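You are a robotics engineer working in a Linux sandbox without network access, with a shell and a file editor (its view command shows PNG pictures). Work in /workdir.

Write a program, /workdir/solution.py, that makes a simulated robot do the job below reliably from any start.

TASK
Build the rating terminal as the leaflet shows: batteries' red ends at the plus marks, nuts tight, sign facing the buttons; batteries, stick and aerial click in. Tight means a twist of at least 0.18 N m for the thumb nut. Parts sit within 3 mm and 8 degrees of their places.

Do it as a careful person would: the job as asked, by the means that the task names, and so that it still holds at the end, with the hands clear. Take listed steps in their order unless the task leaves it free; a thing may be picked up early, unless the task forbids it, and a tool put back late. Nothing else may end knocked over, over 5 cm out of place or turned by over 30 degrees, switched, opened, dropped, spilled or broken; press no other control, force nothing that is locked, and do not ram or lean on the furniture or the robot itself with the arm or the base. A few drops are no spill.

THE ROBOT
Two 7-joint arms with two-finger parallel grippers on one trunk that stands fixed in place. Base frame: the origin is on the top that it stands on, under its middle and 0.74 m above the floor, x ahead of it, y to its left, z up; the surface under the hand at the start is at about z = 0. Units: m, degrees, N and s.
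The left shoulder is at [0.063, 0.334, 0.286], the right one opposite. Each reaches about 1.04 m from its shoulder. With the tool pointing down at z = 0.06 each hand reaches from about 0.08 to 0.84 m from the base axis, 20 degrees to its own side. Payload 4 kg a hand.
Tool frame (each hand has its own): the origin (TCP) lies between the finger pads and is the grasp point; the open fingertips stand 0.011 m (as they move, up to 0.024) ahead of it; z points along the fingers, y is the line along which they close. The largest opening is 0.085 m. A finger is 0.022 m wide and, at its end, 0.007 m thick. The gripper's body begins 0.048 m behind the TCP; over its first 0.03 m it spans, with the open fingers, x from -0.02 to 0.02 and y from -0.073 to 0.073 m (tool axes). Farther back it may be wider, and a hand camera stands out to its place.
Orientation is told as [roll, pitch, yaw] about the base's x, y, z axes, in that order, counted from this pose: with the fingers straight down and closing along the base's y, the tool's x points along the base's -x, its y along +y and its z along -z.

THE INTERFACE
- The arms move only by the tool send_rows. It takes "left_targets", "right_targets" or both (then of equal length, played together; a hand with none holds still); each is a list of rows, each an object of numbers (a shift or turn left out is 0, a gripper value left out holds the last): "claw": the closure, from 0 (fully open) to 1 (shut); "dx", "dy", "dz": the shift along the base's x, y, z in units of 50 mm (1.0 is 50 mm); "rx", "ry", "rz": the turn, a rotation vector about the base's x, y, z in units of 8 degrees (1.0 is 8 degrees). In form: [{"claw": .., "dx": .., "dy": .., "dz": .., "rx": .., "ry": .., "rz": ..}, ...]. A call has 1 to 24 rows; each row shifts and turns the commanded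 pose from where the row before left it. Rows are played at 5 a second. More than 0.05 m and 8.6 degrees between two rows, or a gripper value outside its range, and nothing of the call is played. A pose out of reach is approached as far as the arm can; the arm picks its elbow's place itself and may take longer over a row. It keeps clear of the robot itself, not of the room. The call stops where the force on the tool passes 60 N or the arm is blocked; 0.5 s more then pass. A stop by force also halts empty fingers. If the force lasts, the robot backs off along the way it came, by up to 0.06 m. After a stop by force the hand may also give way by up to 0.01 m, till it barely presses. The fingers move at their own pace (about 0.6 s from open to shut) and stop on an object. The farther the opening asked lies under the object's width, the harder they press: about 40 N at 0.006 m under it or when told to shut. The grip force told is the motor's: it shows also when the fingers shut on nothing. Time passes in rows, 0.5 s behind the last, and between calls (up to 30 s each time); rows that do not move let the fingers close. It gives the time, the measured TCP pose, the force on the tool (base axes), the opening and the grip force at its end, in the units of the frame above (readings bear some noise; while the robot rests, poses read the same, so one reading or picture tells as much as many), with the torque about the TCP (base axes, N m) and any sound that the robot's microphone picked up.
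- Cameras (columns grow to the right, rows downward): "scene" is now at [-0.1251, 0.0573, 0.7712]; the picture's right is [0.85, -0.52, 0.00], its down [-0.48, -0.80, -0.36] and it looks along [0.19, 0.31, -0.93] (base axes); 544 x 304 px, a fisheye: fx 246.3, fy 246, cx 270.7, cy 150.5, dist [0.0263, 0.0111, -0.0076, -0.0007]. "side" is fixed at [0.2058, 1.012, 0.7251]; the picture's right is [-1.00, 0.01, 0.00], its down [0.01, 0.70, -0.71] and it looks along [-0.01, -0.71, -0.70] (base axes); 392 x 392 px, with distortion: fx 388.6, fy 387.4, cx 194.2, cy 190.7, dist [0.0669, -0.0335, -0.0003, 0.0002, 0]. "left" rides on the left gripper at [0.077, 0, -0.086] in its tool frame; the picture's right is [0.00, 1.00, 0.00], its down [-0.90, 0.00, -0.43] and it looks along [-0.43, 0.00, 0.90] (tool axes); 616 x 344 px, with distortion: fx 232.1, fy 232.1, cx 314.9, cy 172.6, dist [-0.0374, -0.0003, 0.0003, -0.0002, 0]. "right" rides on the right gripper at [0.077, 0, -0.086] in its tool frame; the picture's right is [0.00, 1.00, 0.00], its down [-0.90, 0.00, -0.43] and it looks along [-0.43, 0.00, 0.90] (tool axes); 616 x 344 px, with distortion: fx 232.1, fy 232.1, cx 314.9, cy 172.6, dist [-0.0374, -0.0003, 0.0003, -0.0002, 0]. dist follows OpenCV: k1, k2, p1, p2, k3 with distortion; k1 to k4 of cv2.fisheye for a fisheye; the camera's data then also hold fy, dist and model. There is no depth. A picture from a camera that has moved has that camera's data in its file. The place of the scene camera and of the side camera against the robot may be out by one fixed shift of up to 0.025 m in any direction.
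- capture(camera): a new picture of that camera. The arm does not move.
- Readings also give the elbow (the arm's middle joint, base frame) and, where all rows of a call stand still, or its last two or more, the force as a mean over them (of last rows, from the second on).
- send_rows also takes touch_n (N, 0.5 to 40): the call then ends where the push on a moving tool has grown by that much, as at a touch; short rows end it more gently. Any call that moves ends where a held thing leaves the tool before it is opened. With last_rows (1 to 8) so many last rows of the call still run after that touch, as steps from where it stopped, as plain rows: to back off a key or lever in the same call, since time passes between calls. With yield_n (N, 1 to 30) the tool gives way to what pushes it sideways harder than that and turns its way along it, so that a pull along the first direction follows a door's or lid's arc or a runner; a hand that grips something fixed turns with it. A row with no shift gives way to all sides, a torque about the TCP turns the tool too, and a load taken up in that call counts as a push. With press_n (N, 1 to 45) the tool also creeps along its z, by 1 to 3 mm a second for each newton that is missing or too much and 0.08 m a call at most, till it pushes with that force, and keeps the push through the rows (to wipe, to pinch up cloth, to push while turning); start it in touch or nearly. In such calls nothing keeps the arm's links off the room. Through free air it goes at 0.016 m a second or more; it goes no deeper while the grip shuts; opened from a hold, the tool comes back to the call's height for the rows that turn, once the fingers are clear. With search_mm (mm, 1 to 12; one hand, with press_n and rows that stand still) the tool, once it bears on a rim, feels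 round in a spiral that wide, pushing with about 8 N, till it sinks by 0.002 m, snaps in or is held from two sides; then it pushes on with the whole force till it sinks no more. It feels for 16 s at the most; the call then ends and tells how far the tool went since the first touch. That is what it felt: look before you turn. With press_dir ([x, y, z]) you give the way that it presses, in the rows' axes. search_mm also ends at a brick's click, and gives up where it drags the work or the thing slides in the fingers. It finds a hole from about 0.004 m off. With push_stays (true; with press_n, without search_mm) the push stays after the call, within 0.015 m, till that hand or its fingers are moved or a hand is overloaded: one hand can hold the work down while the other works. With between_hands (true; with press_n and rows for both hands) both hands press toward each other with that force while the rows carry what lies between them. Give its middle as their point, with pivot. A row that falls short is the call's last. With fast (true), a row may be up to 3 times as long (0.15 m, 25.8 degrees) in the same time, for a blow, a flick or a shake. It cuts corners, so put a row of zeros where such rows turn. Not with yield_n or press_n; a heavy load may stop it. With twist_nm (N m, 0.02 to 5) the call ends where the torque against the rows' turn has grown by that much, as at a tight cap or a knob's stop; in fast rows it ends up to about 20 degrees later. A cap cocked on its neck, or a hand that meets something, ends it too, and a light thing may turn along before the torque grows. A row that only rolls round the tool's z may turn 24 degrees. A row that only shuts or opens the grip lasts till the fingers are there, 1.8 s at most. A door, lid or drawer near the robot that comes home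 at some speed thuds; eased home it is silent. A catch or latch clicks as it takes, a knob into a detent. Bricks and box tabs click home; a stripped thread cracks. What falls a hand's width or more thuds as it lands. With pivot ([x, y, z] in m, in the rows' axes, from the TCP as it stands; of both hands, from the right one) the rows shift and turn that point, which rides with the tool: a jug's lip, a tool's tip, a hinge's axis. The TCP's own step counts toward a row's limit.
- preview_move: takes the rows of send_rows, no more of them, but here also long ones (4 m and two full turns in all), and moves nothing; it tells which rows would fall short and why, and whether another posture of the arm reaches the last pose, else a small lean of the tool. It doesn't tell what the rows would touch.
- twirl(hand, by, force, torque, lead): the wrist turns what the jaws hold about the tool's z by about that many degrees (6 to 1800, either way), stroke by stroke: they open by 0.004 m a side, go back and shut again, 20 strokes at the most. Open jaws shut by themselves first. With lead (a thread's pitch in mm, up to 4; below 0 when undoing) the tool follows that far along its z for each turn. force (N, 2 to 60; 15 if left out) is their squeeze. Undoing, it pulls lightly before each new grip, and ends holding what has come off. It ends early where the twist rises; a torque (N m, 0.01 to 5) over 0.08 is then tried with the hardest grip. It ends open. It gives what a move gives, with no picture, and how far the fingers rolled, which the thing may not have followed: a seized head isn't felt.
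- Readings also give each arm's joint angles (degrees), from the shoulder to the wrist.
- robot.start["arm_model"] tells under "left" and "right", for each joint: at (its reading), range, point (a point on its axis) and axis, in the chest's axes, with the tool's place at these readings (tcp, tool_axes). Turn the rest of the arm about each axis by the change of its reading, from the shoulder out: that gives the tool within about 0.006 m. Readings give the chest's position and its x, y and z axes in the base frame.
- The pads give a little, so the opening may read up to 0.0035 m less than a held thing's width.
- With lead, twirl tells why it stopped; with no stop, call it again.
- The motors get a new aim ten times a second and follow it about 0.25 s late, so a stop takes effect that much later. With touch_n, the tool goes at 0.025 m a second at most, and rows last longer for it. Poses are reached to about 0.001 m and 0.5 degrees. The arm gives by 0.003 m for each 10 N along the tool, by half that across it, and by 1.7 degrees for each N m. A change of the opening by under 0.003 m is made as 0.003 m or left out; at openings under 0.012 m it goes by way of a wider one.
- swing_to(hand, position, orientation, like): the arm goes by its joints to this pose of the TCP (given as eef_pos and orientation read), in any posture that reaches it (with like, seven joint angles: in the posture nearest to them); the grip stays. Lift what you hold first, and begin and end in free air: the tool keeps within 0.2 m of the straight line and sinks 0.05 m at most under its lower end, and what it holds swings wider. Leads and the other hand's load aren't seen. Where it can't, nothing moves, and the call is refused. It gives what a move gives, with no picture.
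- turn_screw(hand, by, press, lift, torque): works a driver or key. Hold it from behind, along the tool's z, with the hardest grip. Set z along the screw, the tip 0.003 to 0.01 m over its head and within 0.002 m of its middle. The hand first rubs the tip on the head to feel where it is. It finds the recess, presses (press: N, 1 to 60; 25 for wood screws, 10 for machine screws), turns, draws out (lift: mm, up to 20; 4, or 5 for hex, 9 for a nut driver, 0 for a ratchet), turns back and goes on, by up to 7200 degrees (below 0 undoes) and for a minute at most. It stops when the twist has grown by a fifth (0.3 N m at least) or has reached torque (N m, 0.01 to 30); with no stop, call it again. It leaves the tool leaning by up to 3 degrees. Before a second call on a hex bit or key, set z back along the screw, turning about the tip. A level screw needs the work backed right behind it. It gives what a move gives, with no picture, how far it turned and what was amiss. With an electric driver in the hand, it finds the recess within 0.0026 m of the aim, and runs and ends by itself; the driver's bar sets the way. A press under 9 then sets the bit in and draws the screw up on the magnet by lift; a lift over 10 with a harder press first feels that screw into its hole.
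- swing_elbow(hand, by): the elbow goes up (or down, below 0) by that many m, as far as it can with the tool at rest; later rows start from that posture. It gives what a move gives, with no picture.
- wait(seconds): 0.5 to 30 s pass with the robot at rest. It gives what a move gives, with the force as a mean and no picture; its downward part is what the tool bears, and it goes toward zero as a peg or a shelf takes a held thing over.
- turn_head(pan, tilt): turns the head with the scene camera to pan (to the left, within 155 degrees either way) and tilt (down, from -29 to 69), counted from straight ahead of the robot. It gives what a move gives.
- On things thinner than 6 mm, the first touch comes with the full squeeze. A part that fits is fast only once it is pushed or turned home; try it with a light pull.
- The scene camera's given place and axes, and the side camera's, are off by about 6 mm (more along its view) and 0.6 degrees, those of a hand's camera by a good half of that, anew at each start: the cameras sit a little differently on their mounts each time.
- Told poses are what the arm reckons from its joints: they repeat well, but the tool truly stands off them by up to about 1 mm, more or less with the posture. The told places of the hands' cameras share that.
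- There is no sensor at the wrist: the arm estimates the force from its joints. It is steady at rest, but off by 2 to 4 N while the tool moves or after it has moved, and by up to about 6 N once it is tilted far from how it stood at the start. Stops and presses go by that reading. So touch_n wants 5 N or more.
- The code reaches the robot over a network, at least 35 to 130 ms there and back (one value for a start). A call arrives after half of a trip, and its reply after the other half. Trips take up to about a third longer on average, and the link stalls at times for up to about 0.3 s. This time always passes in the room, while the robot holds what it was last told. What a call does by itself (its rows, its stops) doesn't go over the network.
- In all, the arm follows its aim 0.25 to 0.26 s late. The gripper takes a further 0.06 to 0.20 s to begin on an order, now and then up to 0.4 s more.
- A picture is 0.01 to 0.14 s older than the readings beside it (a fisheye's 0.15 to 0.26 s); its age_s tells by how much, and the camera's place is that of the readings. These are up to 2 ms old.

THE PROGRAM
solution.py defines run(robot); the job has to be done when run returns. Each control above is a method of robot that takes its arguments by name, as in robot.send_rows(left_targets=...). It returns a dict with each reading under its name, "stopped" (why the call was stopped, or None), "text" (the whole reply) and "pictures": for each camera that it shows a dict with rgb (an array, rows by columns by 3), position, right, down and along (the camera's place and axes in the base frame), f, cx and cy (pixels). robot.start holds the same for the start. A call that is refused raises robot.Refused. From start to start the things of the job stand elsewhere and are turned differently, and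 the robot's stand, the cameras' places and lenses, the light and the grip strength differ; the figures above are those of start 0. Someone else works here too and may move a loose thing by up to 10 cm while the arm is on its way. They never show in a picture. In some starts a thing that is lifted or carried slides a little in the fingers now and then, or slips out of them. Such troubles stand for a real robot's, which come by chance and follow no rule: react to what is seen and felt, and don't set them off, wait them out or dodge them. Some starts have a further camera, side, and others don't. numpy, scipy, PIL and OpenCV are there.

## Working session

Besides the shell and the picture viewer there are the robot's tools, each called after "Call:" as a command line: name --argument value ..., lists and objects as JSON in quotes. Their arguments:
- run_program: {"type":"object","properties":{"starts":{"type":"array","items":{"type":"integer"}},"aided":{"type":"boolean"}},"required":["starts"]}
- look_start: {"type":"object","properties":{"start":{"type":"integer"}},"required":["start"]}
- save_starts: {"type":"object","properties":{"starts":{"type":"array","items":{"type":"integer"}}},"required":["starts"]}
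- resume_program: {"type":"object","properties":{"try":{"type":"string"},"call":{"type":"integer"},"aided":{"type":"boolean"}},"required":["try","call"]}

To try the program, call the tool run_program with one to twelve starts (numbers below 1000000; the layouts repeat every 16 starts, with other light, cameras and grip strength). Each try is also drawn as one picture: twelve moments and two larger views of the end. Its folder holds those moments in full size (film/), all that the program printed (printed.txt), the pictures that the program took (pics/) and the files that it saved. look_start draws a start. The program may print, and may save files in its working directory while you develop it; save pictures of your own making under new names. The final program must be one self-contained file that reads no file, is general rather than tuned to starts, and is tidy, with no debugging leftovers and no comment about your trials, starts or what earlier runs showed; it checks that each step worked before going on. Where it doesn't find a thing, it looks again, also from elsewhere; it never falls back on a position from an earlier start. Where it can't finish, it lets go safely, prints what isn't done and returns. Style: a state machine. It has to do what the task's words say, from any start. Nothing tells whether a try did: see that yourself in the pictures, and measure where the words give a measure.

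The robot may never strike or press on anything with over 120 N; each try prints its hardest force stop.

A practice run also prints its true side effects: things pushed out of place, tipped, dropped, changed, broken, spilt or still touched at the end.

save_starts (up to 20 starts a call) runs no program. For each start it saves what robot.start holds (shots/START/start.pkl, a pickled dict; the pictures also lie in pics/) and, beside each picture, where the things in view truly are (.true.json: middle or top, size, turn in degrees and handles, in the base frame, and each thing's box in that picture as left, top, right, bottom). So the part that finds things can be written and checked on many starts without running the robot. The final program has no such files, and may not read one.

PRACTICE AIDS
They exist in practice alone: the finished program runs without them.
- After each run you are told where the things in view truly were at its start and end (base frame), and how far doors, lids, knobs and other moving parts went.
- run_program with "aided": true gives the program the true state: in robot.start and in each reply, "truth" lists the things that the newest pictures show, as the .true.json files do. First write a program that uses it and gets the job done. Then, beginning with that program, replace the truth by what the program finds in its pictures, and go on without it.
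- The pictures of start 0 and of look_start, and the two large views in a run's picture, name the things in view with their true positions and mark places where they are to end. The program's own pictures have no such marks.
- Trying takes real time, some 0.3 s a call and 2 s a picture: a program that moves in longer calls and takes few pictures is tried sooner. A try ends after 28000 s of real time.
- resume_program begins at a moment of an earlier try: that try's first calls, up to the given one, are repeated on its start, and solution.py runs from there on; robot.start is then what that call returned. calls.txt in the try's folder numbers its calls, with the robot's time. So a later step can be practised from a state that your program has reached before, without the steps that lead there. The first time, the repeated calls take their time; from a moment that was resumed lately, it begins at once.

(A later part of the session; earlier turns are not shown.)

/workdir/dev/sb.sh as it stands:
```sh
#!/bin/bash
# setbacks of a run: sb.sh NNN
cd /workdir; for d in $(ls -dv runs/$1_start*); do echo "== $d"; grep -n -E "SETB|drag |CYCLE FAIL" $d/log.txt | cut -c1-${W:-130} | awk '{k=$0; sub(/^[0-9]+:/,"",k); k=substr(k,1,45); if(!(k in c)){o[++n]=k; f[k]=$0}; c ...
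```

```bash
cd /workdir; dev/sb.sh 034; grep -h CYCLE runs/034_*/log.txt | head -60; wc -l src/*.py
```

```text
== runs/034_start19
6x 313:  !! SETBACK forced drop
2x 483:  !! SETBACK stopped in row 5 (right hand): the arm was blocked; the commanded pose is now the measured one
2x 489:  !! SETBACK stopped in row 1 (right hand): the arm was blocked; the commanded pose is now the measured one
1x 503:  !! SETBACK the right arm fell short
1x 514:  !! SETBACK the case is not where it was
1x 523:  !! SETBACK stopped in row 17 (right hand): the held thing left the tool; the commanded pose is now the measured one
3x 598:  !! SETBACK the left arm has no way there
1x 723:  !! SETBACK no grasp takes the aerial further
1x 742:  !! SETBACK the aerial was not found
1x 744:  ** CYCLE FAILED aerial
3x 787:  !! SETBACK the sign is not in the hand
1x 1095:  ** CYCLE FAILED sign
== runs/034_start20
8x 250:  !! SETBACK the green button was not found
7x 433:  !! SETBACK forced drop
1x 446:  !! SETBACK the memory stick hangs lower than it seemed
7x 626:  !! SETBACK the aerial was not found
1x 708:  !! SETBACK the left arm has no way there
1x 713:  !! SETBACK no grasp takes the aerial further
3x 782:  !! SETBACK the right arm has no way there
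1x 798:  ** CYCLE FAILED aerial
1x 883:  !! SETBACK the right arm fell short
1x 910:  !! SETBACK the sign is not in the hand
1x 924:  !! SETBACK stopped in row 13 (right hand): the held thing left the tool; the commanded pose is now the measured one
1x 1011:  ** CYCLE FAILED sign
== runs/034_start21
8x 316:  !! SETBACK forced drop
3x 423:  !! SETBACK the memory stick did not go in
2x 480:  !! SETBACK the memory stick was not found
1x 651:  !! SETBACK the aerial was not found
2x 768:  !! SETBACK the sign is not in the hand
1x 906:  ** CYCLE FAILED sign
== runs/034_start24
1x 179:  !! SETBACK stopped in row 7 (right hand): the held thing left the tool; the commanded pose is now the measured one
1x 191:  !! SETBACK stopped in row 3 (right hand): the held thing left the tool; the commanded pose is now the measured one
1x 196:  !! SETBACK no grasp takes the yellow button further
7x 415:  !! SETBACK forced drop
1x 433:  !! SETBACK the fingers met something on the way to the memory stick
1x 696:  !! SETBACK the aerial is not in the hand
1x 764:  !! SETBACK the sign hangs lower than it seemed
2x 778:  !! SETBACK the sign did not go in
11x 797:  !! SETBACK no grasp takes the sign further
  ** CYCLE ok memory stick tries 1 calls 17
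  ** CYCLE ok memory stick tries 2 calls 75
  ** CYCLE ok memory stick tries 3 calls 100
  ** CYCLE ok aerial tries 1 calls 46
  ** CYCLE ok aerial tries 1 calls 47
  ** CYCLE FAILED aerial
  ** CYCLE FAILED sign
  ** CYCLE ok memory stick tries 2 calls 30
  ** CYCLE ok memory stick tries 4 calls 138
  ** CYCLE ok memory stick tries 2 calls 83
  ** CYCLE ok aerial tries 1 calls 44
  ** CYCLE FAILED aerial
  ** CYCLE ok sign tries 2 calls 88
  ** CYCLE FAILED sign
  ** CYCLE ok memory stick tries 1 calls 17
  ** CYCLE ok memory stick tries 2 calls 78
  ** CYCLE ok memory stick tries 7 calls 347
  ** CYCLE ok aerial tries 3 calls 89
  ** CYCLE ok aerial tries 2 calls 81
  ** CYCLE ok aerial tries 2 calls 118
  ** CYCLE ok sign tries 2 calls 109
  ** CYCLE FAILED sign
  ** CYCLE ok memory stick tries 3 calls 145
  ** CYCLE ok memory stick tries 3 calls 102
  ** CYCLE ok memory stick tries 4 calls 203
  ** CYCLE ok aerial tries 1 calls 60
  ** CYCLE ok aerial tries 1 calls 40
  ** CYCLE ok aerial tries 4 calls 127
    15 src/00_head.py
   333 src/10_geometry.py
   122 src/15_models.py
   298 src/20_vision.py
   329 src/25_finding.py
   328 src/30_arm.py
   248 src/35_parts.py
   658 src/40_job.py
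  2331 total
```

```bash
cd /workdir; cat src/40_job.py
```

```text
# --------------------------------------------------------------------------- the job

PATIENCE = 14  # setbacks allowed for one part
DETOUR = 7.0  # what putting a part down on the way costs, in the measure of a grasp's cost
ASKEW = slack((1.2, 0.4, 2), (1, 2, 2))  # how far a part may sit from where the fingers took it
TURNED = slack((3, 0.6, 3), (4, 12, 4))  # and how far, if it has turned in them
SETTLED = slack((2, 2, 2), (2, 2, 3))
THREAD_TURNS, THREAD_PITCH, TIGHT = 6, 1.0, 0.18  # turns, mm a turn, N m


class Job:
    """The state machine: each state is a method that does one step and gives the next state."""

    def __init__(self, robot):
        self.robot = robot
        readings = dict(robot.start)
        self.left, self.right = self.arms = [Arm(robot, readings, side) for side in ("left", "right")]
        self.left.other, self.right.other = self.right, self.left
        self.case, self.tray = Thing("case", CASE_FINDER), Thing("tray", TRAY_FINDER)
        self.parts = parts_list(self.case)
        self.board, self.plate = (thing for thing in self.parts if isinstance(thing.finder, Flat))
        self.things = [self.tray, self.case] + self.parts
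        self.table = np.ones(GRID.shape[:2], bool)
        self.right_end = min(-0.39, self.right.pose[1, 3] - 0.085, self.right.read("elbow")[1] - 0.06)
        self.set_parking()
        self.leaflet, self.rest = None, []
        self.views, self.arm, self.failed = [], self.right, None
        self.part = self.move = self.goal = self.held = None
        self.misfits = 0

    # ---- what is where

    @property
    def furniture(self):
        return [(TRUNK, np.eye(4)), (WALL, shift(0, self.right_end, 0))] + ([] if self.leaflet is None else [(LEAFLET, self.leaflet)])

    def bodies(self, *without):
        return self.furniture + [(thing.shape, thing.pose) for thing in self.things if thing.pose is not None and thing not in without]

    def seat(self, thing):
        return self.case.pose @ thing.seat

    def set_case(self, pose):
        self.case.pose = level(*pose[:2, 3], 0, yaw_of(pose))
        for thing in self.parts:
            if thing.fitted:
                thing.pose = self.seat(thing)

    def see_table(self):
        """Moves the wall on the right back as far as the latest views show the table."""
        right_end, left_end = table_ends(Evidence(self.views, self.furniture[:1]))
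        self.right_end = min(self.right_end, right_end)
        self.set_parking()
        self.table = (GRID[..., 1] > self.right_end + 0.01) & (GRID[..., 1] < left_end - 0.01)

    def on_seat(self, thing):
        """Whether a part that is not yet fitted stands in or on its seat."""
        offset = thing.centre - carry(self.seat(thing), thing.shape.middle)
        return length(offset[:2]) < 4 * MM and offset[2] < thing.kind.depth + 2 * MM

    def unfastened(self):
        """The small parts that only rest in their seats and have not been inspected since they were fitted."""
        return [thing for thing in self.parts if thing.fitted and isinstance(thing.finder, Small)
                and not (thing.inspected or thing.kind.clicks or thing.kind.screws)]

    def accept(self, thing):
        thing.fitted, thing.inspected, thing.pose, self.failed = True, False, self.seat(thing), None
        return self.choose

    def look(self):
        view = self.arm.look()
        view.side, view.in_the_way = self.arm.side, self.arm.other.bodies
        return view

    def search(self, thing, where):
        """Looks for a thing in the latest views: at its place in the tray, if it has one, and then anywhere."""
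        evidence = Evidence(self.views, self.bodies(thing))
        if thing.home is not None and self.tray.pose is not None:
            home = self.tray.pose @ thing.home
            pose, merit = thing.finder.confirm(evidence.around(carry(home, thing.shape.middle)), [(home, 1)])
            if merit > 0.35:
                return pose
        return thing.finder.find(evidence, where)

    def find_large(self, *things):
        """Looks for the things afresh, one after the other."""
        for thing in things:
            thing.pose = None
        for thing in things:
            thing.pose = self.search(thing, self.table)

    def relocate(self, thing):
        """Finds a loose part again in the latest views, where it was or near there."""
        thing.last_seen = thing.centre
        thing.pose = thing.finder.near(Evidence(self.views, self.bodies(thing)), thing.pose)
        if thing.pose is None:
            thing.pose = self.search(thing, self.table & (lengths(GRID[..., :2] - thing.last_seen[:2]) < 0.14 + thing.shape.reach))

    def spare_room(self, pose):
        """How much room a hand has to spare for turning the present nut, with the case at this pose."""
        stud = shift(*(pose @ self.part.seat)[:2, 3], 0)
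        spans = np.array([arm.postures([pointing(stud[:3, 3] + z * EZ, 0) for z in (0.068, 0.068 + HOVER)])[0] for arm in self.arms])
        reach = np.minimum(spans - 0.245, 0.722 - spans).min(1).max()
        return reach if reach < 0 else clearance([stud], TURNING_HAND, self.furniture, reach)

    def holding(self):
        width = self.move.hold.width
        return width - 2.4 * MM < self.arm.width < width + 7 * MM

    def see_held(self, view, leeway):
        """Measures how the part sits in the fingers."""
        if not self.holding():
            raise Setback(f"the {self.part.name} is not in the hand")
        pinch = view.tool @ shift(0, 0, fingertip(self.arm.width) - 6 * MM)
        shape, others, expected = self.part.shape, self.bodies(self.part), view.tool @ self.held
        pose, quality = refit([view], shape, expected, others, leeway, pinch)
        if quality < 0.65:
            evidence = Evidence([view], others)
            slid = max((moved(expected, -drop * MM * EZ) for drop in range(0, 45, 4)), key=lambda T: evidence.cover(shape, T)[1])
            for start in [expected] + [slid] * (apart(slid, expected)[0] > 5 * MM):
                other, better = refit([view], shape, start, others, TURNED, pinch)
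                if better > max(quality + 0.15, 0.7) and evidence.cover(shape, other)[1] >= evidence.cover(shape, pose)[1]:
                    pose, quality = other, better
        if quality > 0.45:
            self.held = inverse(view.tool) @ pose

    def in_place(self, thing):
        """Whether the latest views show a part at its seat. The face plate hides the case, so it is given more leeway."""
        seat, leeway, others = self.seat(thing), 6 * MM, self.bodies(thing)
        if thing is not self.plate:
            seat, leeway = self.see_case(self.views, thing.guide, self.bodies(thing.guide)) @ thing.seat, 2.8 * MM
        pose, quality = refit(self.views, thing.shape, seat, others, SETTLED)
        if isinstance(thing.finder, Small):
            quality += 0.1 + 0.25 * max(Evidence([view], others).cover(thing.shape, pose)[0] for view in self.views)
        if isinstance(thing.finder, Marked):
            pose = thing.finder.righted(Evidence(self.views, others), pose)
        meant = carry(seat, thing.shape.corners)
        misses = (carry(pose, thing.shape.corners) - meant)[meant[:, 2] < meant[:, 2].min() + 0.025]
        near = lengths(misses[:, :2]).max() < leeway and np.abs(misses[:, 2]).max() < 2.8 * MM and apart(pose, seat)[1] < 7
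        return near and quality > 0.58

    def checked(self, thing):
        """Whether the latest views, or else closer ones, show a part at its seat."""
        if self.views and self.in_place(thing):
            return True
        self.look_over(thing.centre, 0.13)
        return bool(self.views) and self.in_place(thing)

    def see_case(self, views, guide, others):
        """Measures where the case is, by the guide; gives its pose as these views have it."""
        pose, quality = refit(views, guide.shape, guide.pose, others, slack((3, 3, 0.5), (0.2, 0.2, 1.5)))
        if quality < 0.4:
            self.case.last_seen = self.case.centre
            raise Setback("the case is not where it was")
        pose = pose if guide is self.case else pose @ inverse(guide.seat)
        self.set_case(pose)
        return pose

    # ---- moving about

    def set_parking(self):
        self.left.parking = pointing((0.24, 0.66, 0.33), 240)
        self.right.parking = pointing((0.46, max(-0.36, self.right_end + 0.26), 0.33), 190)

    def park(self, arm):
        self.arm = arm
        if apart(arm.aim, arm.parking)[0] > 0.02:
            self.go(arm.parking)

    def use(self, arm):
        """Makes an arm the one at work, and takes the other out of its way."""
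        self.park(arm.other)
        self.arm = arm

    def go(self, goal, onward=()):
        """Takes the hand to the goal with what it holds."""
        load, carried = np.zeros((0, 4)), []
        if self.held is not None:
            load, carried = self.part.shape.balls(12 * MM), [self.part]
            load[:, :3] = carry(self.held, load[:, :3])
        arm, bodies = self.arm, self.bodies(*carried) + self.arm.other.bodies
        try:
            arm.travel(goal, bodies, load, onward)
        except NoWay:
            if np.abs(arm.read("joint angles"))[[2, 4]].max() < 60:
                raise
            arm.untangle(arm.parking)
            arm.travel(goal, bodies, load, onward)

    def go_to_any(self, poses):
        """Takes the hand to the first of the poses that it reaches with ease; tells whether there was one."""
        strains, balls = self.arm.strain(poses), hand_balls(round(self.arm.width, 3))
        easiest = (poses[k] for k in np.argsort(strains.round(1), kind="stable") if strains[k] < np.inf)
        for pose in itertools.islice((pose for pose in easiest if clearance([pose], balls, self.bodies(), 0.02) >= 0.02), 4):
            with contextlib.suppress(NoWay):
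                self.go(pose)
                return True
        return False

    def view_from(self, point, far, bearing):
        """A picture of a point, with the hand about that far from it and turned by about bearing from the arm's line."""
        away = unit((point - self.arm.shoulder) * (1, 1, 0))
        yaw = np.degrees(np.arctan2(away[1], away[0])) + 180 + bearing
        poses = [moved(pointing(point, yaw + turned, pitch) @ shift(0.02, 0, -far - more), out * away)
                 for turned in (0, 30, -30) for more in (0, 0.04) for pitch in (0, -15, 15) for out in (0, -0.05, 0.05, -0.1, 0.1)]
        return [self.look()] if self.go_to_any(poses) else []

    def look_over(self, point, far):
        """Two pictures of a point from different sides."""
        if self.held is None:
            poses = [pointing(point + far * EZ, yaw) for yaw in range(0, 360, 45)]
            self.use(min(self.arms, key=lambda arm: min(arm.strain(poses).min(), 9) + 0.5 * (arm is not self.arm)))
        twist = np.random.uniform(-30, 30)
        self.views = [view for bearing in (-45, 45) for view in self.view_from(point, far, bearing + twist)]
        for view in self.views:
            view.in_the_way = view.in_the_way + ([] if self.held is None else [(self.part.shape, view.tool @ self.held)])

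    def look_everywhere(self, stray):
        """Pictures of the whole table from both hands; the places they are taken from stray by up to that much."""
        self.views = []
        for arm, places in ((self.right, [(0.33, 0.06), (0.2, -0.02), (0.33, -0.12), (0.33, -0.34)]),
                            (self.left, [(0.33, 0.66), (0.33, 0.45), (0.33, 0.24), (0.18, 0.16)])):
            self.use(arm)
            arm.grip(FULL_OPENING)
            for place in places:
                if arm is self.right and self.part is None:
                    self.see_table()
                x, y = np.array(place) + np.random.uniform(-stray, stray, 2)
                spot, yaw = (x, max(y, self.right_end + 0.26), 0.3), 180 + np.random.uniform(-stray, stray) * 700
                if self.go_to_any([pointing(spot, yaw, pitch) for pitch in (12, 0, 25)][:3 if stray else 1]):
                    self.views.append(self.look())

    def placing(self, height):
        """The tool's pose that has the held part that high above its goal."""
        return moved(self.goal @ self.move.place.spin @ inverse(self.held), height * EZ)

    def short(self):
        """How far the held part stands above its goal."""
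        return self.arm.pose[2, 3] - self.placing(0)[2, 3]

    def plan(self):
        """The part's next move: to its seat, or to a place from where that is easier."""
        thing = self.part
        bodies, whim = self.bodies(thing), 0.7 * thing.tries
        kind, arms, source = thing.kind, self.arms, None
        if self.held is None:
            source = Grasps(kind, thing.pose, arms, bodies, whim, self.on_seat(thing))
        else:
            hold = self.move.hold._replace(tool=inverse(self.held), cost=0)
            kind, arms = dataclasses.replace(kind, holds=[hold], in_hand=True), [self.arm]
        move = best_move(source, Grasps(kind, self.seat(thing), arms, bodies, whim, True)) if self.misfits < 3 else None
        limit = np.inf if move is None else move.cost - DETOUR
        if limit > 1:
            target = Grasps(thing.kind, self.seat(thing), self.arms, bodies, whim, True)
            for pose in resting_places(kind, bodies + self.rest, self.table, thing.centre):
                first = best_move(source, Grasps(kind, pose, arms, bodies, whim), limit)
                if first is not None:
                    second = best_move(Grasps(thing.kind, pose, self.arms, bodies, whim), target, limit - first.cost)
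                    cost = first.cost + (second.cost if second else 100 - angle(pose[:3, 2], thing.pose[:3, 2]) / 3)
                    if cost < limit:
                        move, limit = first, cost
        if move is None and self.held is not None:
            raised = (moved(pose, 0.015 * EZ) for pose in resting_places(kind, bodies + self.rest, self.table, thing.centre))
            move = next(filter(None, (best_move(None, Grasps(kind, pose, arms, bodies, whim)) for pose in raised)), None)
        if move is None:
            raise NoGrasp(f"no grasp takes the {thing.name} further")
        return move

    def plan_drag(self):
        """The move of the face plate that takes the case to where the present nut can be turned."""
        plate, whim = self.plate, 0.7 * self.part.tries
        others = self.bodies(self.case, *(thing for thing in self.parts if thing.fitted))
        source = Grasps(PLATE_KIND, plate.pose, self.arms, others, whim)
        for room in (0.02, 0.012):
            for goal in itertools.islice(drags(self.case.pose, others + self.rest, lambda pose: self.spare_room(pose) > room), 20):
                move = best_move(source, Grasps(PLATE_KIND, goal @ plate.seat, self.arms, others, whim), 8)
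                if move is not None:
                    return move
        raise Setback("there is no room to turn the thumb nut")

    def reach_for(self, tool, name):
< truncated lines 284-340 >
...at[:3, 3])

    def find_parts(self):
        """Finds everything else in the survey's views, now that the cameras' places are known."""
        self.find_large(self.tray, self.board, self.plate)
        for thing in (self.tray, self.board, self.plate):
            if thing.pose is None and self.case.tries < 3:
                raise Setback(f"the {thing.name} was not found")
        if self.board.pose is not None and self.plate.pose is not None:
            self.rest = [(PLATE_REST, self.board.pose @ turn(EZ, 180 * ((inverse(self.board.pose) @ self.plate.pose)[1, 3] < 0)))]
        for thing in sorted(self.parts, key=lambda thing: (thing.home is None, "button" not in thing.name)):
            if thing.pose is None:
                thing.pose = self.search(thing, self.table)
            if thing.pose is None and thing.home is not None and self.tray.pose is not None:
                thing.last_seen = carry(self.tray.pose @ thing.home, thing.shape.middle)
        return self.choose

    # ---- the states: one part after the other

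    def choose(self):
        self.part = next((thing for thing in self.parts if not thing.fitted), None)
        self.misfits = 0
        if self.part is None:
            return self.inspect if self.unfastened() else self.finish
        if self.part.tries > PATIENCE:
            return self.finish
        if self.part.kind.screws and self.spare_room(self.case.pose) < min(4 + 2 * self.part.tries, 10) * MM:
            return self.drag_case
        if self.part is self.plate and self.unfastened():
            return self.inspect
        return self.seek if self.part.pose is None else self.approach

    def drag_case(self):
        """Drags the case by the block on its face plate to where a hand can stand upright over the next stud."""
        plate, (arm, hold, grasp, _, goal, _) = self.plate, self.plan_drag()
        self.part.tries += 1
        self.use(arm)
        arm.grip(grasp.opening)
        self.go(backed(grasp.tool, HOVER), [grasp.tool, goal @ hold.tool])
        self.see_case([self.look()], plate, self.bodies(plate))
        self.reach_for(plate.pose @ hold.tool, plate.name)
        arm.grip(0)
        arm.play([pose @ hold.tool for pose in between(plate.pose, goal, 5 * MM, 2)], touch_n=25)
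        self.set_case(arm.pose @ inverse(plate.seat @ hold.tool))
        arm.grip(grasp.opening)
        arm.line(backed(arm.aim, HOVER), 0.02)
        self.see_case([self.look()] + self.view_from(plate.centre, 0.14, 0), plate, self.bodies(plate))
        return self.choose

    def seek(self):
        """Looks for a part that is missing: around where it was, and failing that all over the table."""
        thing = self.part
        spot, thing.last_seen = thing.last_seen, None
        if spot is None or thing.tries % 4 == 3:
            self.look_everywhere(0.05)
            tray = self.search(self.tray, self.table) if self.views else None
            self.tray.pose = self.tray.pose if tray is None else tray
        else:
            self.look_over(spot * (1, 1, 0), 0.22)
        thing.pose = self.search(thing, self.table) if self.views else None
        if thing.pose is None:
            raise Setback(f"the {thing.name} was not found")
        return self.approach

    def approach(self):
        """Looks at the part from beside and from above its grasp, until the grasp holds good."""
        thing, self.move = self.part, self.plan()
        for _ in range(3):
            grasp, centre = self.move.pick, thing.centre
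            self.use(self.move.arm)
            self.arm.grip(max(grasp.opening, 0.04))
            asides = [backed(grasp.tool, 0.1) @ shift(x, side * y, 0) for x, y in ((0, 0.08), (-0.03, 0.05)) for side in SIDES]
            self.views = [self.look()] if self.go_to_any(asides) else []
            self.go(backed(grasp.tool, HOVER))
            self.views.append(self.look())
            for other in self.parts:
                if other is thing or (thing.tries and not other.fitted and other.pose is not None and length(other.centre - centre) < 0.1):
                    self.relocate(other)
            if thing.pose is None:
                return self.seek
            self.move = self.plan()
            if length(thing.centre - centre) < 0.02 and self.move.arm is self.arm:
                break
        if self.on_seat(thing) and angle(thing.pose[:3, 2], self.seat(thing)[:3, 2]) < 12:
            if thing.kind.clicks and not isinstance(self.failed, Stuck):
                return self.push_home
            if not (thing.kind.clicks or thing.kind.screws) and self.in_place(thing):
                return self.accept(thing)
        return self.pick

    def pick(self):
        thing, grasp = self.part, self.move.pick
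        self.use(self.move.arm)
        arm = self.arm
        arm.grip(grasp.opening)
        self.reach_for(grasp.tool, thing.name)
        if thing.kind.screws and self.on_seat(thing):
            self.unscrew()
        arm.grip(0)
        if arm.width > self.move.hold.width + 1.6 * MM:
            arm.grip(arm.width + 6 * MM)
            raise Setback(f"the fingers did not take the {thing.name} squarely")
        self.held = inverse(self.move.hold.tool)
        self.see_held(self.look(), slack((2.5, 0.4, 0.5), (1, 1, 2)))
        arm.line(moved(arm.aim, 0.02 * EZ), 7 * MM)
        arm.line(moved(arm.aim, 0.03 * EZ))
        return self.bring

    def unscrew(self):
        for _ in range(5):
            self.arm.twirl(-900, THREAD_PITCH, 0.7)
            if self.holding():
                return
        raise Setback("the thumb nut does not come off")

    def bring(self):
        """Carries the part to just above its seat, or above a resting place."""
        view = self.look()
        self.see_held(view, ASKEW)
        self.part.pose = view.tool @ self.held
        self.move = self.plan()
        self.goal = self.move.goal
        self.go(self.placing(self.part.kind.depth + 0.025), [self.placing(0)])
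        return self.align if np.allclose(self.goal, self.seat(self.part)) else self.set_down

    def set_down(self):
        self.part.tries += 1
        self.see_held(self.look(), ASKEW)
        self.arm.line(self.placing(0.03))
        self.arm.feel(self.placing(-0.02), 2 * MM, 6)
        self.let_go(self.move.place.opening)
        return self.choose

    def align(self):
        """Lines the part up with its seat, both seen in the same picture."""
        thing = self.part
        for height in (9 * MM, 3 * MM, 3 * MM):
            view = self.look()
            self.see_held(view, ASKEW)
            if self.misfits >= 3:
                raise Setback(f"the {thing.name} sits badly in the hand")
            others = self.bodies(thing, thing.guide) + [(thing.shape, view.tool @ self.held)]
            self.goal = self.see_case([view], thing.guide, others) @ thing.seat
            pose = self.placing(thing.kind.depth + height)
            aside = length((pose - self.arm.aim)[:2, 3])
            self.arm.line(moved(pose, max(0, self.arm.aim[2, 3] - pose[2, 3]) * EZ))
            if self.arm.aim[2, 3] > pose[2, 3] + 0.1 * MM and self.arm.feel(pose, 4 * MM, 9):
                self.misfits += 1
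                self.held = inverse(self.arm.pose) @ moved(self.arm.pose @ self.held, (thing.kind.depth - self.short()) * EZ)
                raise Setback(f"the {thing.name} hangs lower than it seemed")
            if height < 5 * MM and aside < MM:
                break
        return self.insert

    def insert(self):
        """Lowers the part into its seat, feeling for the way in where it bears on the rim."""
        arm, thing, kind = self.arm, self.part, self.part.kind
        arm.clicked = False
        arm.feel(self.placing(-4 * MM), 1.5 * MM, 6)
        if self.short() > kind.entered - 1.5 * MM:
            arm.press(7, 3)
        rim = self.short()
        if rim > kind.entered and kind is not BATTERY_KIND:
            arm.press(10, 3, search_mm=3.5)
        if kind.clicks:
            arm.press_to_click()
        arm.ease()
        highest = np.clip(rim - 3 * MM, kind.entered, kind.entered + 3 * MM)
        if not arm.clicked and not (2.5 if kind.screws else -5) * MM < self.short() < highest:
            self.misfits += 1
            if kind.screws:
                arm.play(between(arm.aim, moved(arm.aim @ turn(EZ, -45), 0.3 * MM * EZ)))  # in case it has caught the thread
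            raise Setback(f"the {thing.name} did not go in")
        return self.tighten if kind.screws else self.release

    def push_home(self):
        """Presses a part that stands in its seat the rest of the way, with the shut fingertips on its top."""
        thing, arm = self.part, self.arm
        seated = np.r_[thing.centre[:2], carry(self.seat(thing), thing.shape.corners)[:, 2].max() + fingertip(0)]
        if not self.go_to_any([pointing(seated + 0.04 * EZ, yaw) for yaw in range(0, 360, 30)]):
            raise NoWay(f"the top of the {thing.name} is out of reach")
        arm.grip(0)
        arm.clicked = False
        touched = arm.feel(moved(arm.aim, -0.044 * EZ), 2 * MM, 6)
        if touched:
            arm.press_to_click()
        down = touched and abs(arm.pose[2, 3] - seated[2]) < 1.5 * MM
        arm.line(moved(arm.aim, HOVER * EZ), 0.02)
        if not (arm.clicked or down):
            raise Stuck(f"the {thing.name} does not click in")
        return self.accept(thing)

    def tighten(self):
        """Runs the nut down its stud, and turns it on until it bears the twist."""
        arm, nut, width = self.arm, self.part, self.move.hold.width
        nut.pose, self.held = arm.pose @ self.held, None
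        arm.grip(width + 9 * MM)
        height = self.goal[2, 3] + (THREAD_TURNS * THREAD_PITCH - 3) * MM + fingertip(width)
        arm.line(pointing((*nut.centre[:2], height), heading(arm.pose)[0]))
        turns = 0
        for _ in range(6):
            rolled, stopped = arm.twirl(360 * np.clip(THREAD_TURNS + 0.3 - turns, 0.6, 2.5), THREAD_PITCH, 1.4 * TIGHT)
            turns += rolled / 360
            if stopped:
                break
        if not stopped or turns < THREAD_TURNS - 2 or not any(arm.wrench(5) > 1.7 * TIGHT for _ in range(8)):
            raise Setback("the thumb nut did not get tight")
        self.accept(nut)
        arm.untangle(arm.parking)
        return self.choose

    def let_go(self, opening):
        self.part.pose, self.held = self.arm.pose @ self.held, None
        self.arm.grip(opening)
        self.arm.line(backed(self.arm.aim, HOVER), 0.02)

    def release(self):
        """Lets go, and looks whether the part sits in its place."""
        thing = self.part
        self.let_go(self.move.place.opening)
        if thing.kind.clicks:
            return self.accept(thing) if self.arm.clicked else self.approach
        self.views = [self.look()]
        if not self.checked(thing):
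            raise Setback(f"the {thing.name} is not in its place")
        return self.accept(thing)

    def inspect(self):
        """Looks from the front whether the parts that only rest in their seats are still there."""
        self.look_over(carry(self.case.pose, (0, -0.06, 0.03)), 0.17)
        for thing in self.unfastened():
            thing.inspected = True
            if not self.checked(thing):
                thing.lose()
        return self.choose

    # ---- the states: setbacks and the end

    def recover(self):
        """Gets the hand clear after a setback, and takes the work up again."""
        arm, thing = self.arm, self.part
        arm.ease()
        if self.held is not None:
            arm.take(self.robot.wait(seconds=1))
            if not self.holding():
                thing.pose, thing.last_seen, self.held = None, arm.pose[:3, 3], None
                arm.grip(arm.width + 8 * MM)
        if arm.pose[2, 3] < 0.16:
            arm.play(between(arm.aim, backed(arm.aim, 0.04), 0.01))
        if isinstance(self.failed, NoWay):
            with contextlib.suppress(self.robot.Refused):
                arm.untangle(arm.parking)
        if thing is None:
            return self.survey
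        if self.case.last_seen is not None:
            return self.find_case
        if self.held is None and isinstance(self.failed, NoGrasp):
            return self.draw_out
        return self.choose if self.held is None else self.bring

    def draw_out(self):
        """Draws a part that is hemmed in out into the open, with the shut fingertips pressed on its top."""
        thing = self.part
        self.look_over(thing.centre, 0.15)
        self.relocate(thing)
        if thing.pose is None:
            return self.seek
        with contextlib.suppress(NoGrasp):
            self.plan()
            return self.approach
        for arm, tool, step in ways_out(thing.shape, thing.pose, self.arms, self.bodies(thing), thing.tries):
            self.use(arm)
            self.go(backed(tool, HOVER), [tool, moved(tool, step)])
            arm.grip(0)
            if arm.feel(moved(tool, -8 * MM * EZ), 3 * MM, 6):
                arm.play(between(arm.aim, moved(arm.aim, step), 4 * MM), press_n=7, press_dir=[0, 0, -1])
            arm.line(backed(arm.aim, HOVER))
            break
        thing.lose()
        return self.choose

    def find_case(self):
        """Looks for the case around where it was, by its face plate once that is on."""
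        self.look_over(self.case.last_seen, 0.22)
        guide = self.plate if self.plate.fitted else self.case
        loose = [(thing.shape, thing.pose) for thing in self.things
                 if thing.pose is not None and not thing.fitted and thing not in (self.case, self.part)]
        pose = guide.finder.find(Evidence(self.views, self.furniture + loose), self.table) if self.views else None
        if pose is None:
            raise Setback("the case was not found")
        self.set_case(pose)
        self.case.last_seen = None
        return self.choose if self.held is None else self.bring

    def finish(self):
        """Puts down what is still held, takes the hands clear and tells what is not done."""
        with contextlib.suppress(Setback, self.robot.Refused):
            if self.held is not None:
                self.arm.feel(moved(self.arm.aim, -self.arm.aim[2, 3] * EZ), 5 * MM, 6)
                self.let_go(self.arm.width + 8 * MM)
            for arm in (self.arm, self.arm.other):
                self.park(arm)
        undone = [thing.name for thing in self.parts if not thing.fitted]
        print(f"Not done: {', '.join(undone)} ({self.failed})." if undone else "The terminal is built.")

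    def step(self, state):
        try:
            return state()
        except (Setback, self.robot.Refused) as setback:
            self.failed, thing = setback, self.part or self.case
            thing.tries += 1
            return self.recover if thing.tries <= PATIENCE else self.finish


def run(robot):
    job = Job(robot)
    state = job.rise
    while state is not None:
        state = job.step(state)
```

```bash
cd /workdir; cat src/35_parts.py
```

```text
# --------------------------------------------------------------------------- the parts and how to hold them

HOVER = 0.055
ROUND = [turn(EZ, degrees) for degrees in range(0, 360, 15)]
PITCHES = (0, -15, 15, -30, 30, -45, 45)

Hold = collections.namedtuple("Hold", "tool width cost frail", defaults=[False])  # a frail hold is no good for pushing
Grasp = collections.namedtuple("Grasp", "tool spin opening cost")
Move = collections.namedtuple("Move", "arm hold pick place goal cost")


@dataclasses.dataclass
class Kind:
    """What is known of a sort of part."""

    finder: object
    holds: list
    spins: list  # the turns that leave it as it was
    rests: list  # the attitudes in which it may be put down on the way
    depth: float  # how far it goes down from the rim of its seat
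    entered: float = 3.5 * MM  # it has found its way in when it stands less than this above its seat
    clicks: bool = False
    screws: bool = False
    in_hand: bool = False  # its only hold is the one that it was measured to be in


def holds(point, width, depths, azimuths=(0,), side=0, pitches=PITCHES, cost=0.0):
    """Tool poses in a part's frame that grip it at point, coming from above or turned by `side` about the closing axis.

    The fingers' foremost corner passes the point by one of the depths, and sideways by 3 at least; sizes are in mm.
    """
    found = []
    for azimuth, pitch, (rank, depth) in itertools.product(azimuths, pitches, enumerate(depths)):
        lean = np.sign(pitch)
        corner = pointing(np.multiply(point, MM), azimuth, side) @ shift(-lean * max(3, 11 - 0.3 * abs(pitch)) * MM, 0, depth * MM)
        tool = corner @ turn(EY, pitch) @ shift(lean * 11 * MM, 0, -fingertip(width * MM))
        found.append(Hold(tool, width * MM, cost + 0.8 * rank + (pitch / 45) ** 2))
    return found


def crosswise(heights, width, depth, azimuths=(0,)):
    """The holds that suit a part while it lies: square to its length at one of the heights, or aslant to stand it up."""
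    return [hold._replace(frail=True) for (rank, z), side in itertools.product(enumerate(heights), SIDES)
            for hold in holds((0, 0, z), width, [depth], azimuths, 90 * side, (0, -45, 45), 2 + rank)]


def endwise(shape, depth, cost, spins=ROUND[:1]):
    """The holds that close on the two ends of a part, with the fingers in the middle or to one side."""
    return [hold._replace(tool=frame(None, shape.middle) @ spin @ turn(EX, 90) @ hold.tool @ shift(aside * 7 * MM, 0, 0))
            for spin, aside in itertools.product(spins, (0, -1, 1))
            for hold in holds((0, 0, 0), (shape.hi - shape.lo)[2] / MM, [depth], (0, 180), pitches=[0], cost=cost + abs(aside))]


def all_ways(attitude):
    return [spin @ attitude for spin in ROUND[::2]]


def button_kind(paint):
    finder = Small(button_shape(paint), [(EX, 0, 1, 7), (EX, 0, 0.97), (EX, 14, 0.92), (EX, 27, 0.95), (EX, 101, 0.92), (EX, 180, 0.92)])
    grips = holds((0, 0, 19), 28, (7, 3)) + holds((0, 0, 8.5), 34.4, (6,), side=180, cost=1)
    return Kind(finder, grips, ROUND, ROUND[:1] + all_ways(turn(EX, 101)), 7 * MM)


LAID, ON_EDGE = (all_ways(turn(axis, 90)) + all_ways(turn(axis, -90)) for axis in (EX, EY))
STICK_HOME, AERIAL_HOME, SIGN_HOME = shift(-0.09, 0.075, 0.004), shift(0.09, 0.075, 0.012), shift(0, 0.085, 0.012)
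TRAY_FINDER = Flat(TRAY, "grey", [0], slack((6, 6, 0.3), (0.1, 0.1, 3)),
                   contents=[(STICK, STICK_HOME), (AERIAL, AERIAL_HOME), (SIGN, SIGN_HOME)])
CASE_FINDER = Flat(CASE, "grey", [0], slack((6, 6, 0.3), (0.1, 0.1, 3)))
BOARD_KIND = Kind(Flat(BOARD, "green", [0.014, 0], slack((6, 6, 2), (2, 1, 3)), BUTTON_PITCH * MM),
                  [hold for azimuth in range(0, 180, 30) for hold in holds((0, 0, 8), 17.8, [3.5], [azimuth], cost=abs(azimuth - 90) / 45)],
                  ROUND[::12], ROUND[:12:2], 9.6 * MM)
PLATE_KIND = Kind(Flat(PLATE, "white", [0.014, PLATE_SEAT * MM, 0], slack((6, 6, 2), (3, 3, 3))),
                  holds((0, BLOCK_Y, 13), 18, [6.5], (0, 180)), ROUND[:1], ROUND[::2], 18 * MM)
BATTERY_KIND = Kind(Small(BATTERY, [(EX, 90, 1), (EX, 73, 0.95), (EX, 107, 0.95), (EX, 0, 0.94), (EX, 180, 0.94)]),
                    holds((0, 0, 0), 14, (5.5, 3.5), side=90) + holds((0, 0, 0), 14, (5.5, 3.5), side=-90) + endwise(BATTERY, 5.5, 4),
                    ROUND, LAID[:12], 7 * MM, 4.8 * MM, clicks=True)
NUT_KIND = Kind(Small(NUT, [(EX, 0, 1), (EX, 20, 0.94), (EX, 90, 0.95), (EX, 180, 0.92)]),
                holds((0, 0, 0), 25.6, (5, 2)) + crosswise([2.4], 25.6, 7) + endwise(NUT, 5, 2)
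                + holds((0, 0, 2.4), 25.6, [2.5], side=180, cost=1),
                ROUND, ROUND[:1] + LAID[:12], 10 * MM, 8.1 * MM, screws=True)
STICK_KIND = Kind(Marked(STICK, [(EX, 0, 1, 8), (EX, 0, 0.95), (EX, 90, 0.94), (EY, 90, 0.94)], stick_plug),
                  holds((0, 0, 32), 8.6, (12, 7), (0, 180)) + holds((0, 0, 32), 17.4, (12, 3), (90, 270), cost=0.5)
                  + crosswise([29, 14, 38], 8.6, 6, (0, 180)) + crosswise([29, 14, 38], 17.4, 3, (90, 270))
                  + endwise(STICK, 3, 4, ROUND[::6]), ROUND[:1], ROUND[::2] + LAID + ON_EDGE, 7.2 * MM, 5.9 * MM, clicks=True)
AERIAL_KIND = Kind(Small(AERIAL, [(EX, 0, 1), (EX, 91, 0.95), (EX, 75, 0.9), (EX, 105, 0.9)]),
                   holds((0, 0, 21), 12.6, (9, 4.5)) + crosswise([22, 6, 38], 12.6, 5) + endwise(AERIAL, 4, 5),
                   ROUND, ROUND[:1] + LAID[:12], 7 * MM, 4.5 * MM, clicks=True)
SIGN_KIND = Kind(Marked(SIGN, [(EX, 0, 1, 15), (EX, 0, 0.92), (EY, 90, 0.92), (EX, 90, 0.94), (EX, 70, 0.9), (EX, 20, 0.9)], sign_print),
                 holds((0, 0, 63), 4, [12], (0, 180)) + crosswise([38, 58, 18], 70, 1.6, (90, 270)) + endwise(SIGN, 1.6, 4, ROUND[::12])
                 + [hold for side, z in itertools.product(SIDES, (55, 20))
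                    for hold in holds((side * 20, 0, z), 4, [12], (0, 180), -90 * side, (-45, 0, 45), 2)],
                 ROUND[:1], LAID + ON_EDGE, 14 * MM, 8 * MM)


class Thing:
    """Something on the table. A part also has its seat in the case's frame, and a guide to find the seat by."""

    def __init__(self, name, finder, kind=None, guide=None, seat=None, home=None):
        self.name, self.finder, self.shape = name, finder, finder.shape
        self.kind, self.guide, self.seat, self.home = kind, guide, seat, home
        self.pose = self.last_seen = None
        self.fitted, self.inspected, self.tries = False, False, 0

    @property
    def centre(self):
        return carry(self.pose, self.shape.middle)

    def lose(self):
        """Marks it as something that has to be looked for, around where it was."""
        self.last_seen, self.pose, self.fitted = self.centre, None, False


def part(name, kind, guide, x, y, z, attitude=np.eye(4), home=None):
    return Thing(name, kind.finder, kind, guide, shift(x * MM, y * MM, z * MM) @ attitude, home)


def parts_list(case):
    """The parts in the leaflet's order."""
    board = part("switch board", BOARD_KIND, case, 0, BUTTON_Y, RAILS)
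    plate = part("face plate", PLATE_KIND, case, 0, 0, PLATE_SEAT)
    top = PLATE_SEAT + PLATE_TOP
    return ([part("battery", BATTERY_KIND, case, x, BAY_Y, 19, turn(EY, 90)) for x in BAYS] + [board]
            + [part(f"{colour} button", button_kind(PAINTS[colour]), board, (k - 2) * BUTTON_PITCH, BUTTON_Y, RAILS + 5)
               for k, colour in enumerate(BUTTON_COLOURS)] + [plate]
            + [part("thumb nut", NUT_KIND, plate, side * STUD_X, STUD_Y, top + 7) for side in SIDES]
            + [part("memory stick", STICK_KIND, plate, -SOCKET_X, BLOCK_Y, top + 5.2, home=STICK_HOME),
               part("aerial", AERIAL_KIND, plate, SOCKET_X, BLOCK_Y, top + 4, home=AERIAL_HOME),
               part("sign", SIGN_KIND, plate, 0, BLOCK_Y, top + 2, home=SIGN_HOME)])


def backed(tool, height):
    """The tool's pose drawn up by height, along the faces of its pads."""
    return moved(tool, height * unit(EZ - tool[2, 1] * tool[:3, 1]))


class Grasps:
    """The best grasp of a part at one pose, for each arm and hold. At its seat the hand should stand more upright."""

    def __init__(self, kind, pose, arms, bodies, whim, at_seat=False):
        self.kind, self.pose, self.bodies = kind, pose, bodies
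        self.tools = pose @ np.array(kind.spins)[None] @ np.array([hold.tool for hold in kind.holds])[:, None]
        tools = self.tools.reshape(-1, 4, 4)
        lifted = tools + (shift(0, 0, HOVER) - np.eye(4))
        tilt, lean = np.degrees(np.arccos(np.clip(-tools[:, 2, 2], -1, 1))), np.degrees(np.arcsin(np.abs(tools[:, 2, 1]).clip(0, 1)))
        steepest = 7 if at_seat and kind.screws else 56
        awkward = np.where((tilt < steepest) & (lean < 16), (2.5 if at_seat else 1) * (tilt / 30) ** 2 + (lean / 8) ** 2, np.inf)
        awkward += np.repeat([15 * (hold.frail and at_seat and kind.clicks) for hold in kind.holds], len(kind.spins))
        self.least, self.settled = {}, {}
        for arm in arms:
            turned = (arm.postures(tools)[2] / 180) ** 2
            costs = awkward + 2 * arm.strain(tools) + arm.strain(lifted) + arm.crowded(tools) + 0.5 * turned
            costs += whim * np.random.random(len(tools))
            self.least[arm] = costs.reshape(self.tools.shape[:2])

    def crowding(self, tool, width, opening):
        """What it costs that the hand comes near other things on its way down."""
        wide, shut = hand_balls(round(opening, 4)), hand_balls(round(width + 0.6 * MM, 4))
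        itself = [(self.kind.finder.shape, self.pose)]
        if not self.kind.in_hand and clearance([backed(tool, h) for h in (0, 0.01, 0.025)], wide, itself, MM) < 0:
            return np.inf
        nearest = min(clearance([tool], balls, self.bodies, MM) for balls in (wide, shut))
        if nearest < -3 * MM:
            return np.inf
        room = clearance([backed(tool, h) for h in (0.004, 0.014, 0.03, HOVER)], wide, self.bodies, 5 * MM)
        return np.inf if room < -3 * MM else (4 + 3 * (0.5 - nearest / MM)) * (nearest < 0.5 * MM) + ((5 - room / MM) / 2.5) ** 2

    def best(self, arm, index):
        if (arm, index) not in self.settled:
            width, costs = self.kind.holds[index].width, self.least[arm][index]
            best = Grasp(None, None, None, np.inf)
            for k, (margin, extra) in itertools.product(np.argsort(costs), ((12 * MM, 0), (6 * MM, 0.7))):
                if costs[k] + extra < best.cost:
                    tool, opening = self.tools[index, k], min(width + margin, FULL_OPENING)
                    cost = costs[k] + extra + self.crowding(tool, width, opening)
                    if cost < best.cost:
                        best = Grasp(tool, self.kind.spins[k], opening, cost)
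            self.settled[arm, index] = best
        return self.settled[arm, index]


def best_move(source, target, limit=np.inf):
    """The cheapest way to take a part in one grip from the source (None: it is in the hand) to the target, or None."""
    ends = [target] + [source] * (source is not None)
    options = [(hold.cost + sum(end.least[arm][index].min() for end in ends), arm, index, hold)
               for arm in target.least for index, hold in enumerate(target.kind.holds)]
    move = None
    for bound, arm, index, hold in sorted(options, key=lambda option: option[0]):
        if bound >= limit:
            break
        grasps = [end.best(arm, index) for end in ends]
        cost = hold.cost + sum(grasp.cost for grasp in grasps)
        if cost < limit:
            move, limit = Move(arm, hold, grasps[-1], grasps[0], target.pose, cost), cost
    return move


def drags(start, bodies, suits):
    """Poses that suit the case and that it can be dragged to without nearing the bodies, the nearest first."""
    def gaps(pose):
        return np.array([shape.gap(carry(inverse(T) @ pose, FOOTPRINT)).min() for shape, T in bodies])

    allowed, steps = np.minimum(0.015, gaps(start) - MM), np.arange(-12, 13) * 0.011
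    for x, y, yaw in sorted(itertools.product(steps, steps, (0, -13, 13, -26, 26, -45, 45, -70, 70)),
                            key=lambda drag: (np.hypot(*drag[:2]) / 0.05) ** 3 + abs(drag[2] / 30) ** 3):
        goal = moved(start @ turn(EZ, yaw), (x, y, 0))
        if suits(goal) and all((gaps(pose) > allowed).all() for pose in between(start, goal, 0.01, 4)[::-1]):
            yield goal


def ways_out(shape, pose, arms, bodies, whim):
    """Ways to draw a part into the open, the best first: an arm, the pose of its shut fingers on the part's top, and a step."""
    def room(step):
        return sum(clearance([shift(*step * share)], halo, bodies, 5 * MM) for share in (0.5, 1)) + whim * np.random.random() * MM

    skin = shape.balls(6 * MM)
    skin[:, :3] = carry(pose, skin[:, :3])
    bottom, top = skin[:, 2].min(), np.r_[carry(pose, shape.middle)[:2], skin[:, 2].max() + fingertip(0)]
    halo = skin * (1, 1, 0, 0) + (0, 0, bottom + 0.025, 0.02)
    for step in sorted((far * compass(degrees) for far in (0.04, 0.07) for degrees in range(0, 360, 15)), key=room, reverse=True):
        course = np.array([shift(*step * share) for share in np.linspace(0, 1, 8)])
        if clearance(course[1:], skin[skin[:, 2] > bottom + 3 * MM], bodies, 0) > -2 * MM:
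            for lead, arm in itertools.product((0, 3 * MM, 6 * MM), arms):
                tools = np.array([pointing(top + lead * unit(step), yaw) for yaw in range(0, 360, 15)])
                costs = arm.strain(tools) + arm.strain(course[-1] @ shift(0, 0, HOVER) @ tools) + arm.crowded(tools)
                for k in np.argsort(costs)[:np.sum(costs < 3)]:
                    if clearance(course @ tools[k], hand_balls(0), bodies, MM) > 0:
                        yield arm, tools[k], step


def resting_places(kind, bodies, table, near):
    """For each of a part's rests: poses on the bare table with room around them, some near a point and some between the arms."""
    plan = GRID[::3, ::3]
    eye = np.array([0.3, 0.1, 30.0])
    bare = (cast(bodies, eye, unit(plan.reshape(-1, 3) - eye))[2] < 0).reshape(plan.shape[:2]) & table[::3, ::3]
    room = cv2.distanceTransform(np.pad(bare & (plan[..., 0] > 0.05), 1).astype(np.uint8), cv2.DIST_L2, 5)[1:-1, 1:-1] * 3 * CELL
    shape = kind.finder.shape
    for attitude in kind.rests:
        outline = carry(attitude, shape.corners - shape.middle)
        footprint = np.zeros((31, 31), np.uint8)
        cv2.fillConvexPoly(footprint, cv2.convexHull(np.round(outline[:, 1::-1] / (3 * CELL) + 15).astype(np.int32)), 1)
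        margin = cv2.erode(room, footprint)
        for wish in (near, (0.33, 0.0), (0.3, 0.3)):
            merit = np.where(margin > 0.02, 3 * np.minimum(margin, 0.07) - lengths(plan[..., :2] - wish[:2]), -np.inf)
            if merit.max() > -np.inf:
                spot = plan[np.unravel_index(merit.argmax(), merit.shape)]
                yield moved(attitude, spot - carry(attitude, shape.middle) - outline[:, 2].min() * EZ)
```

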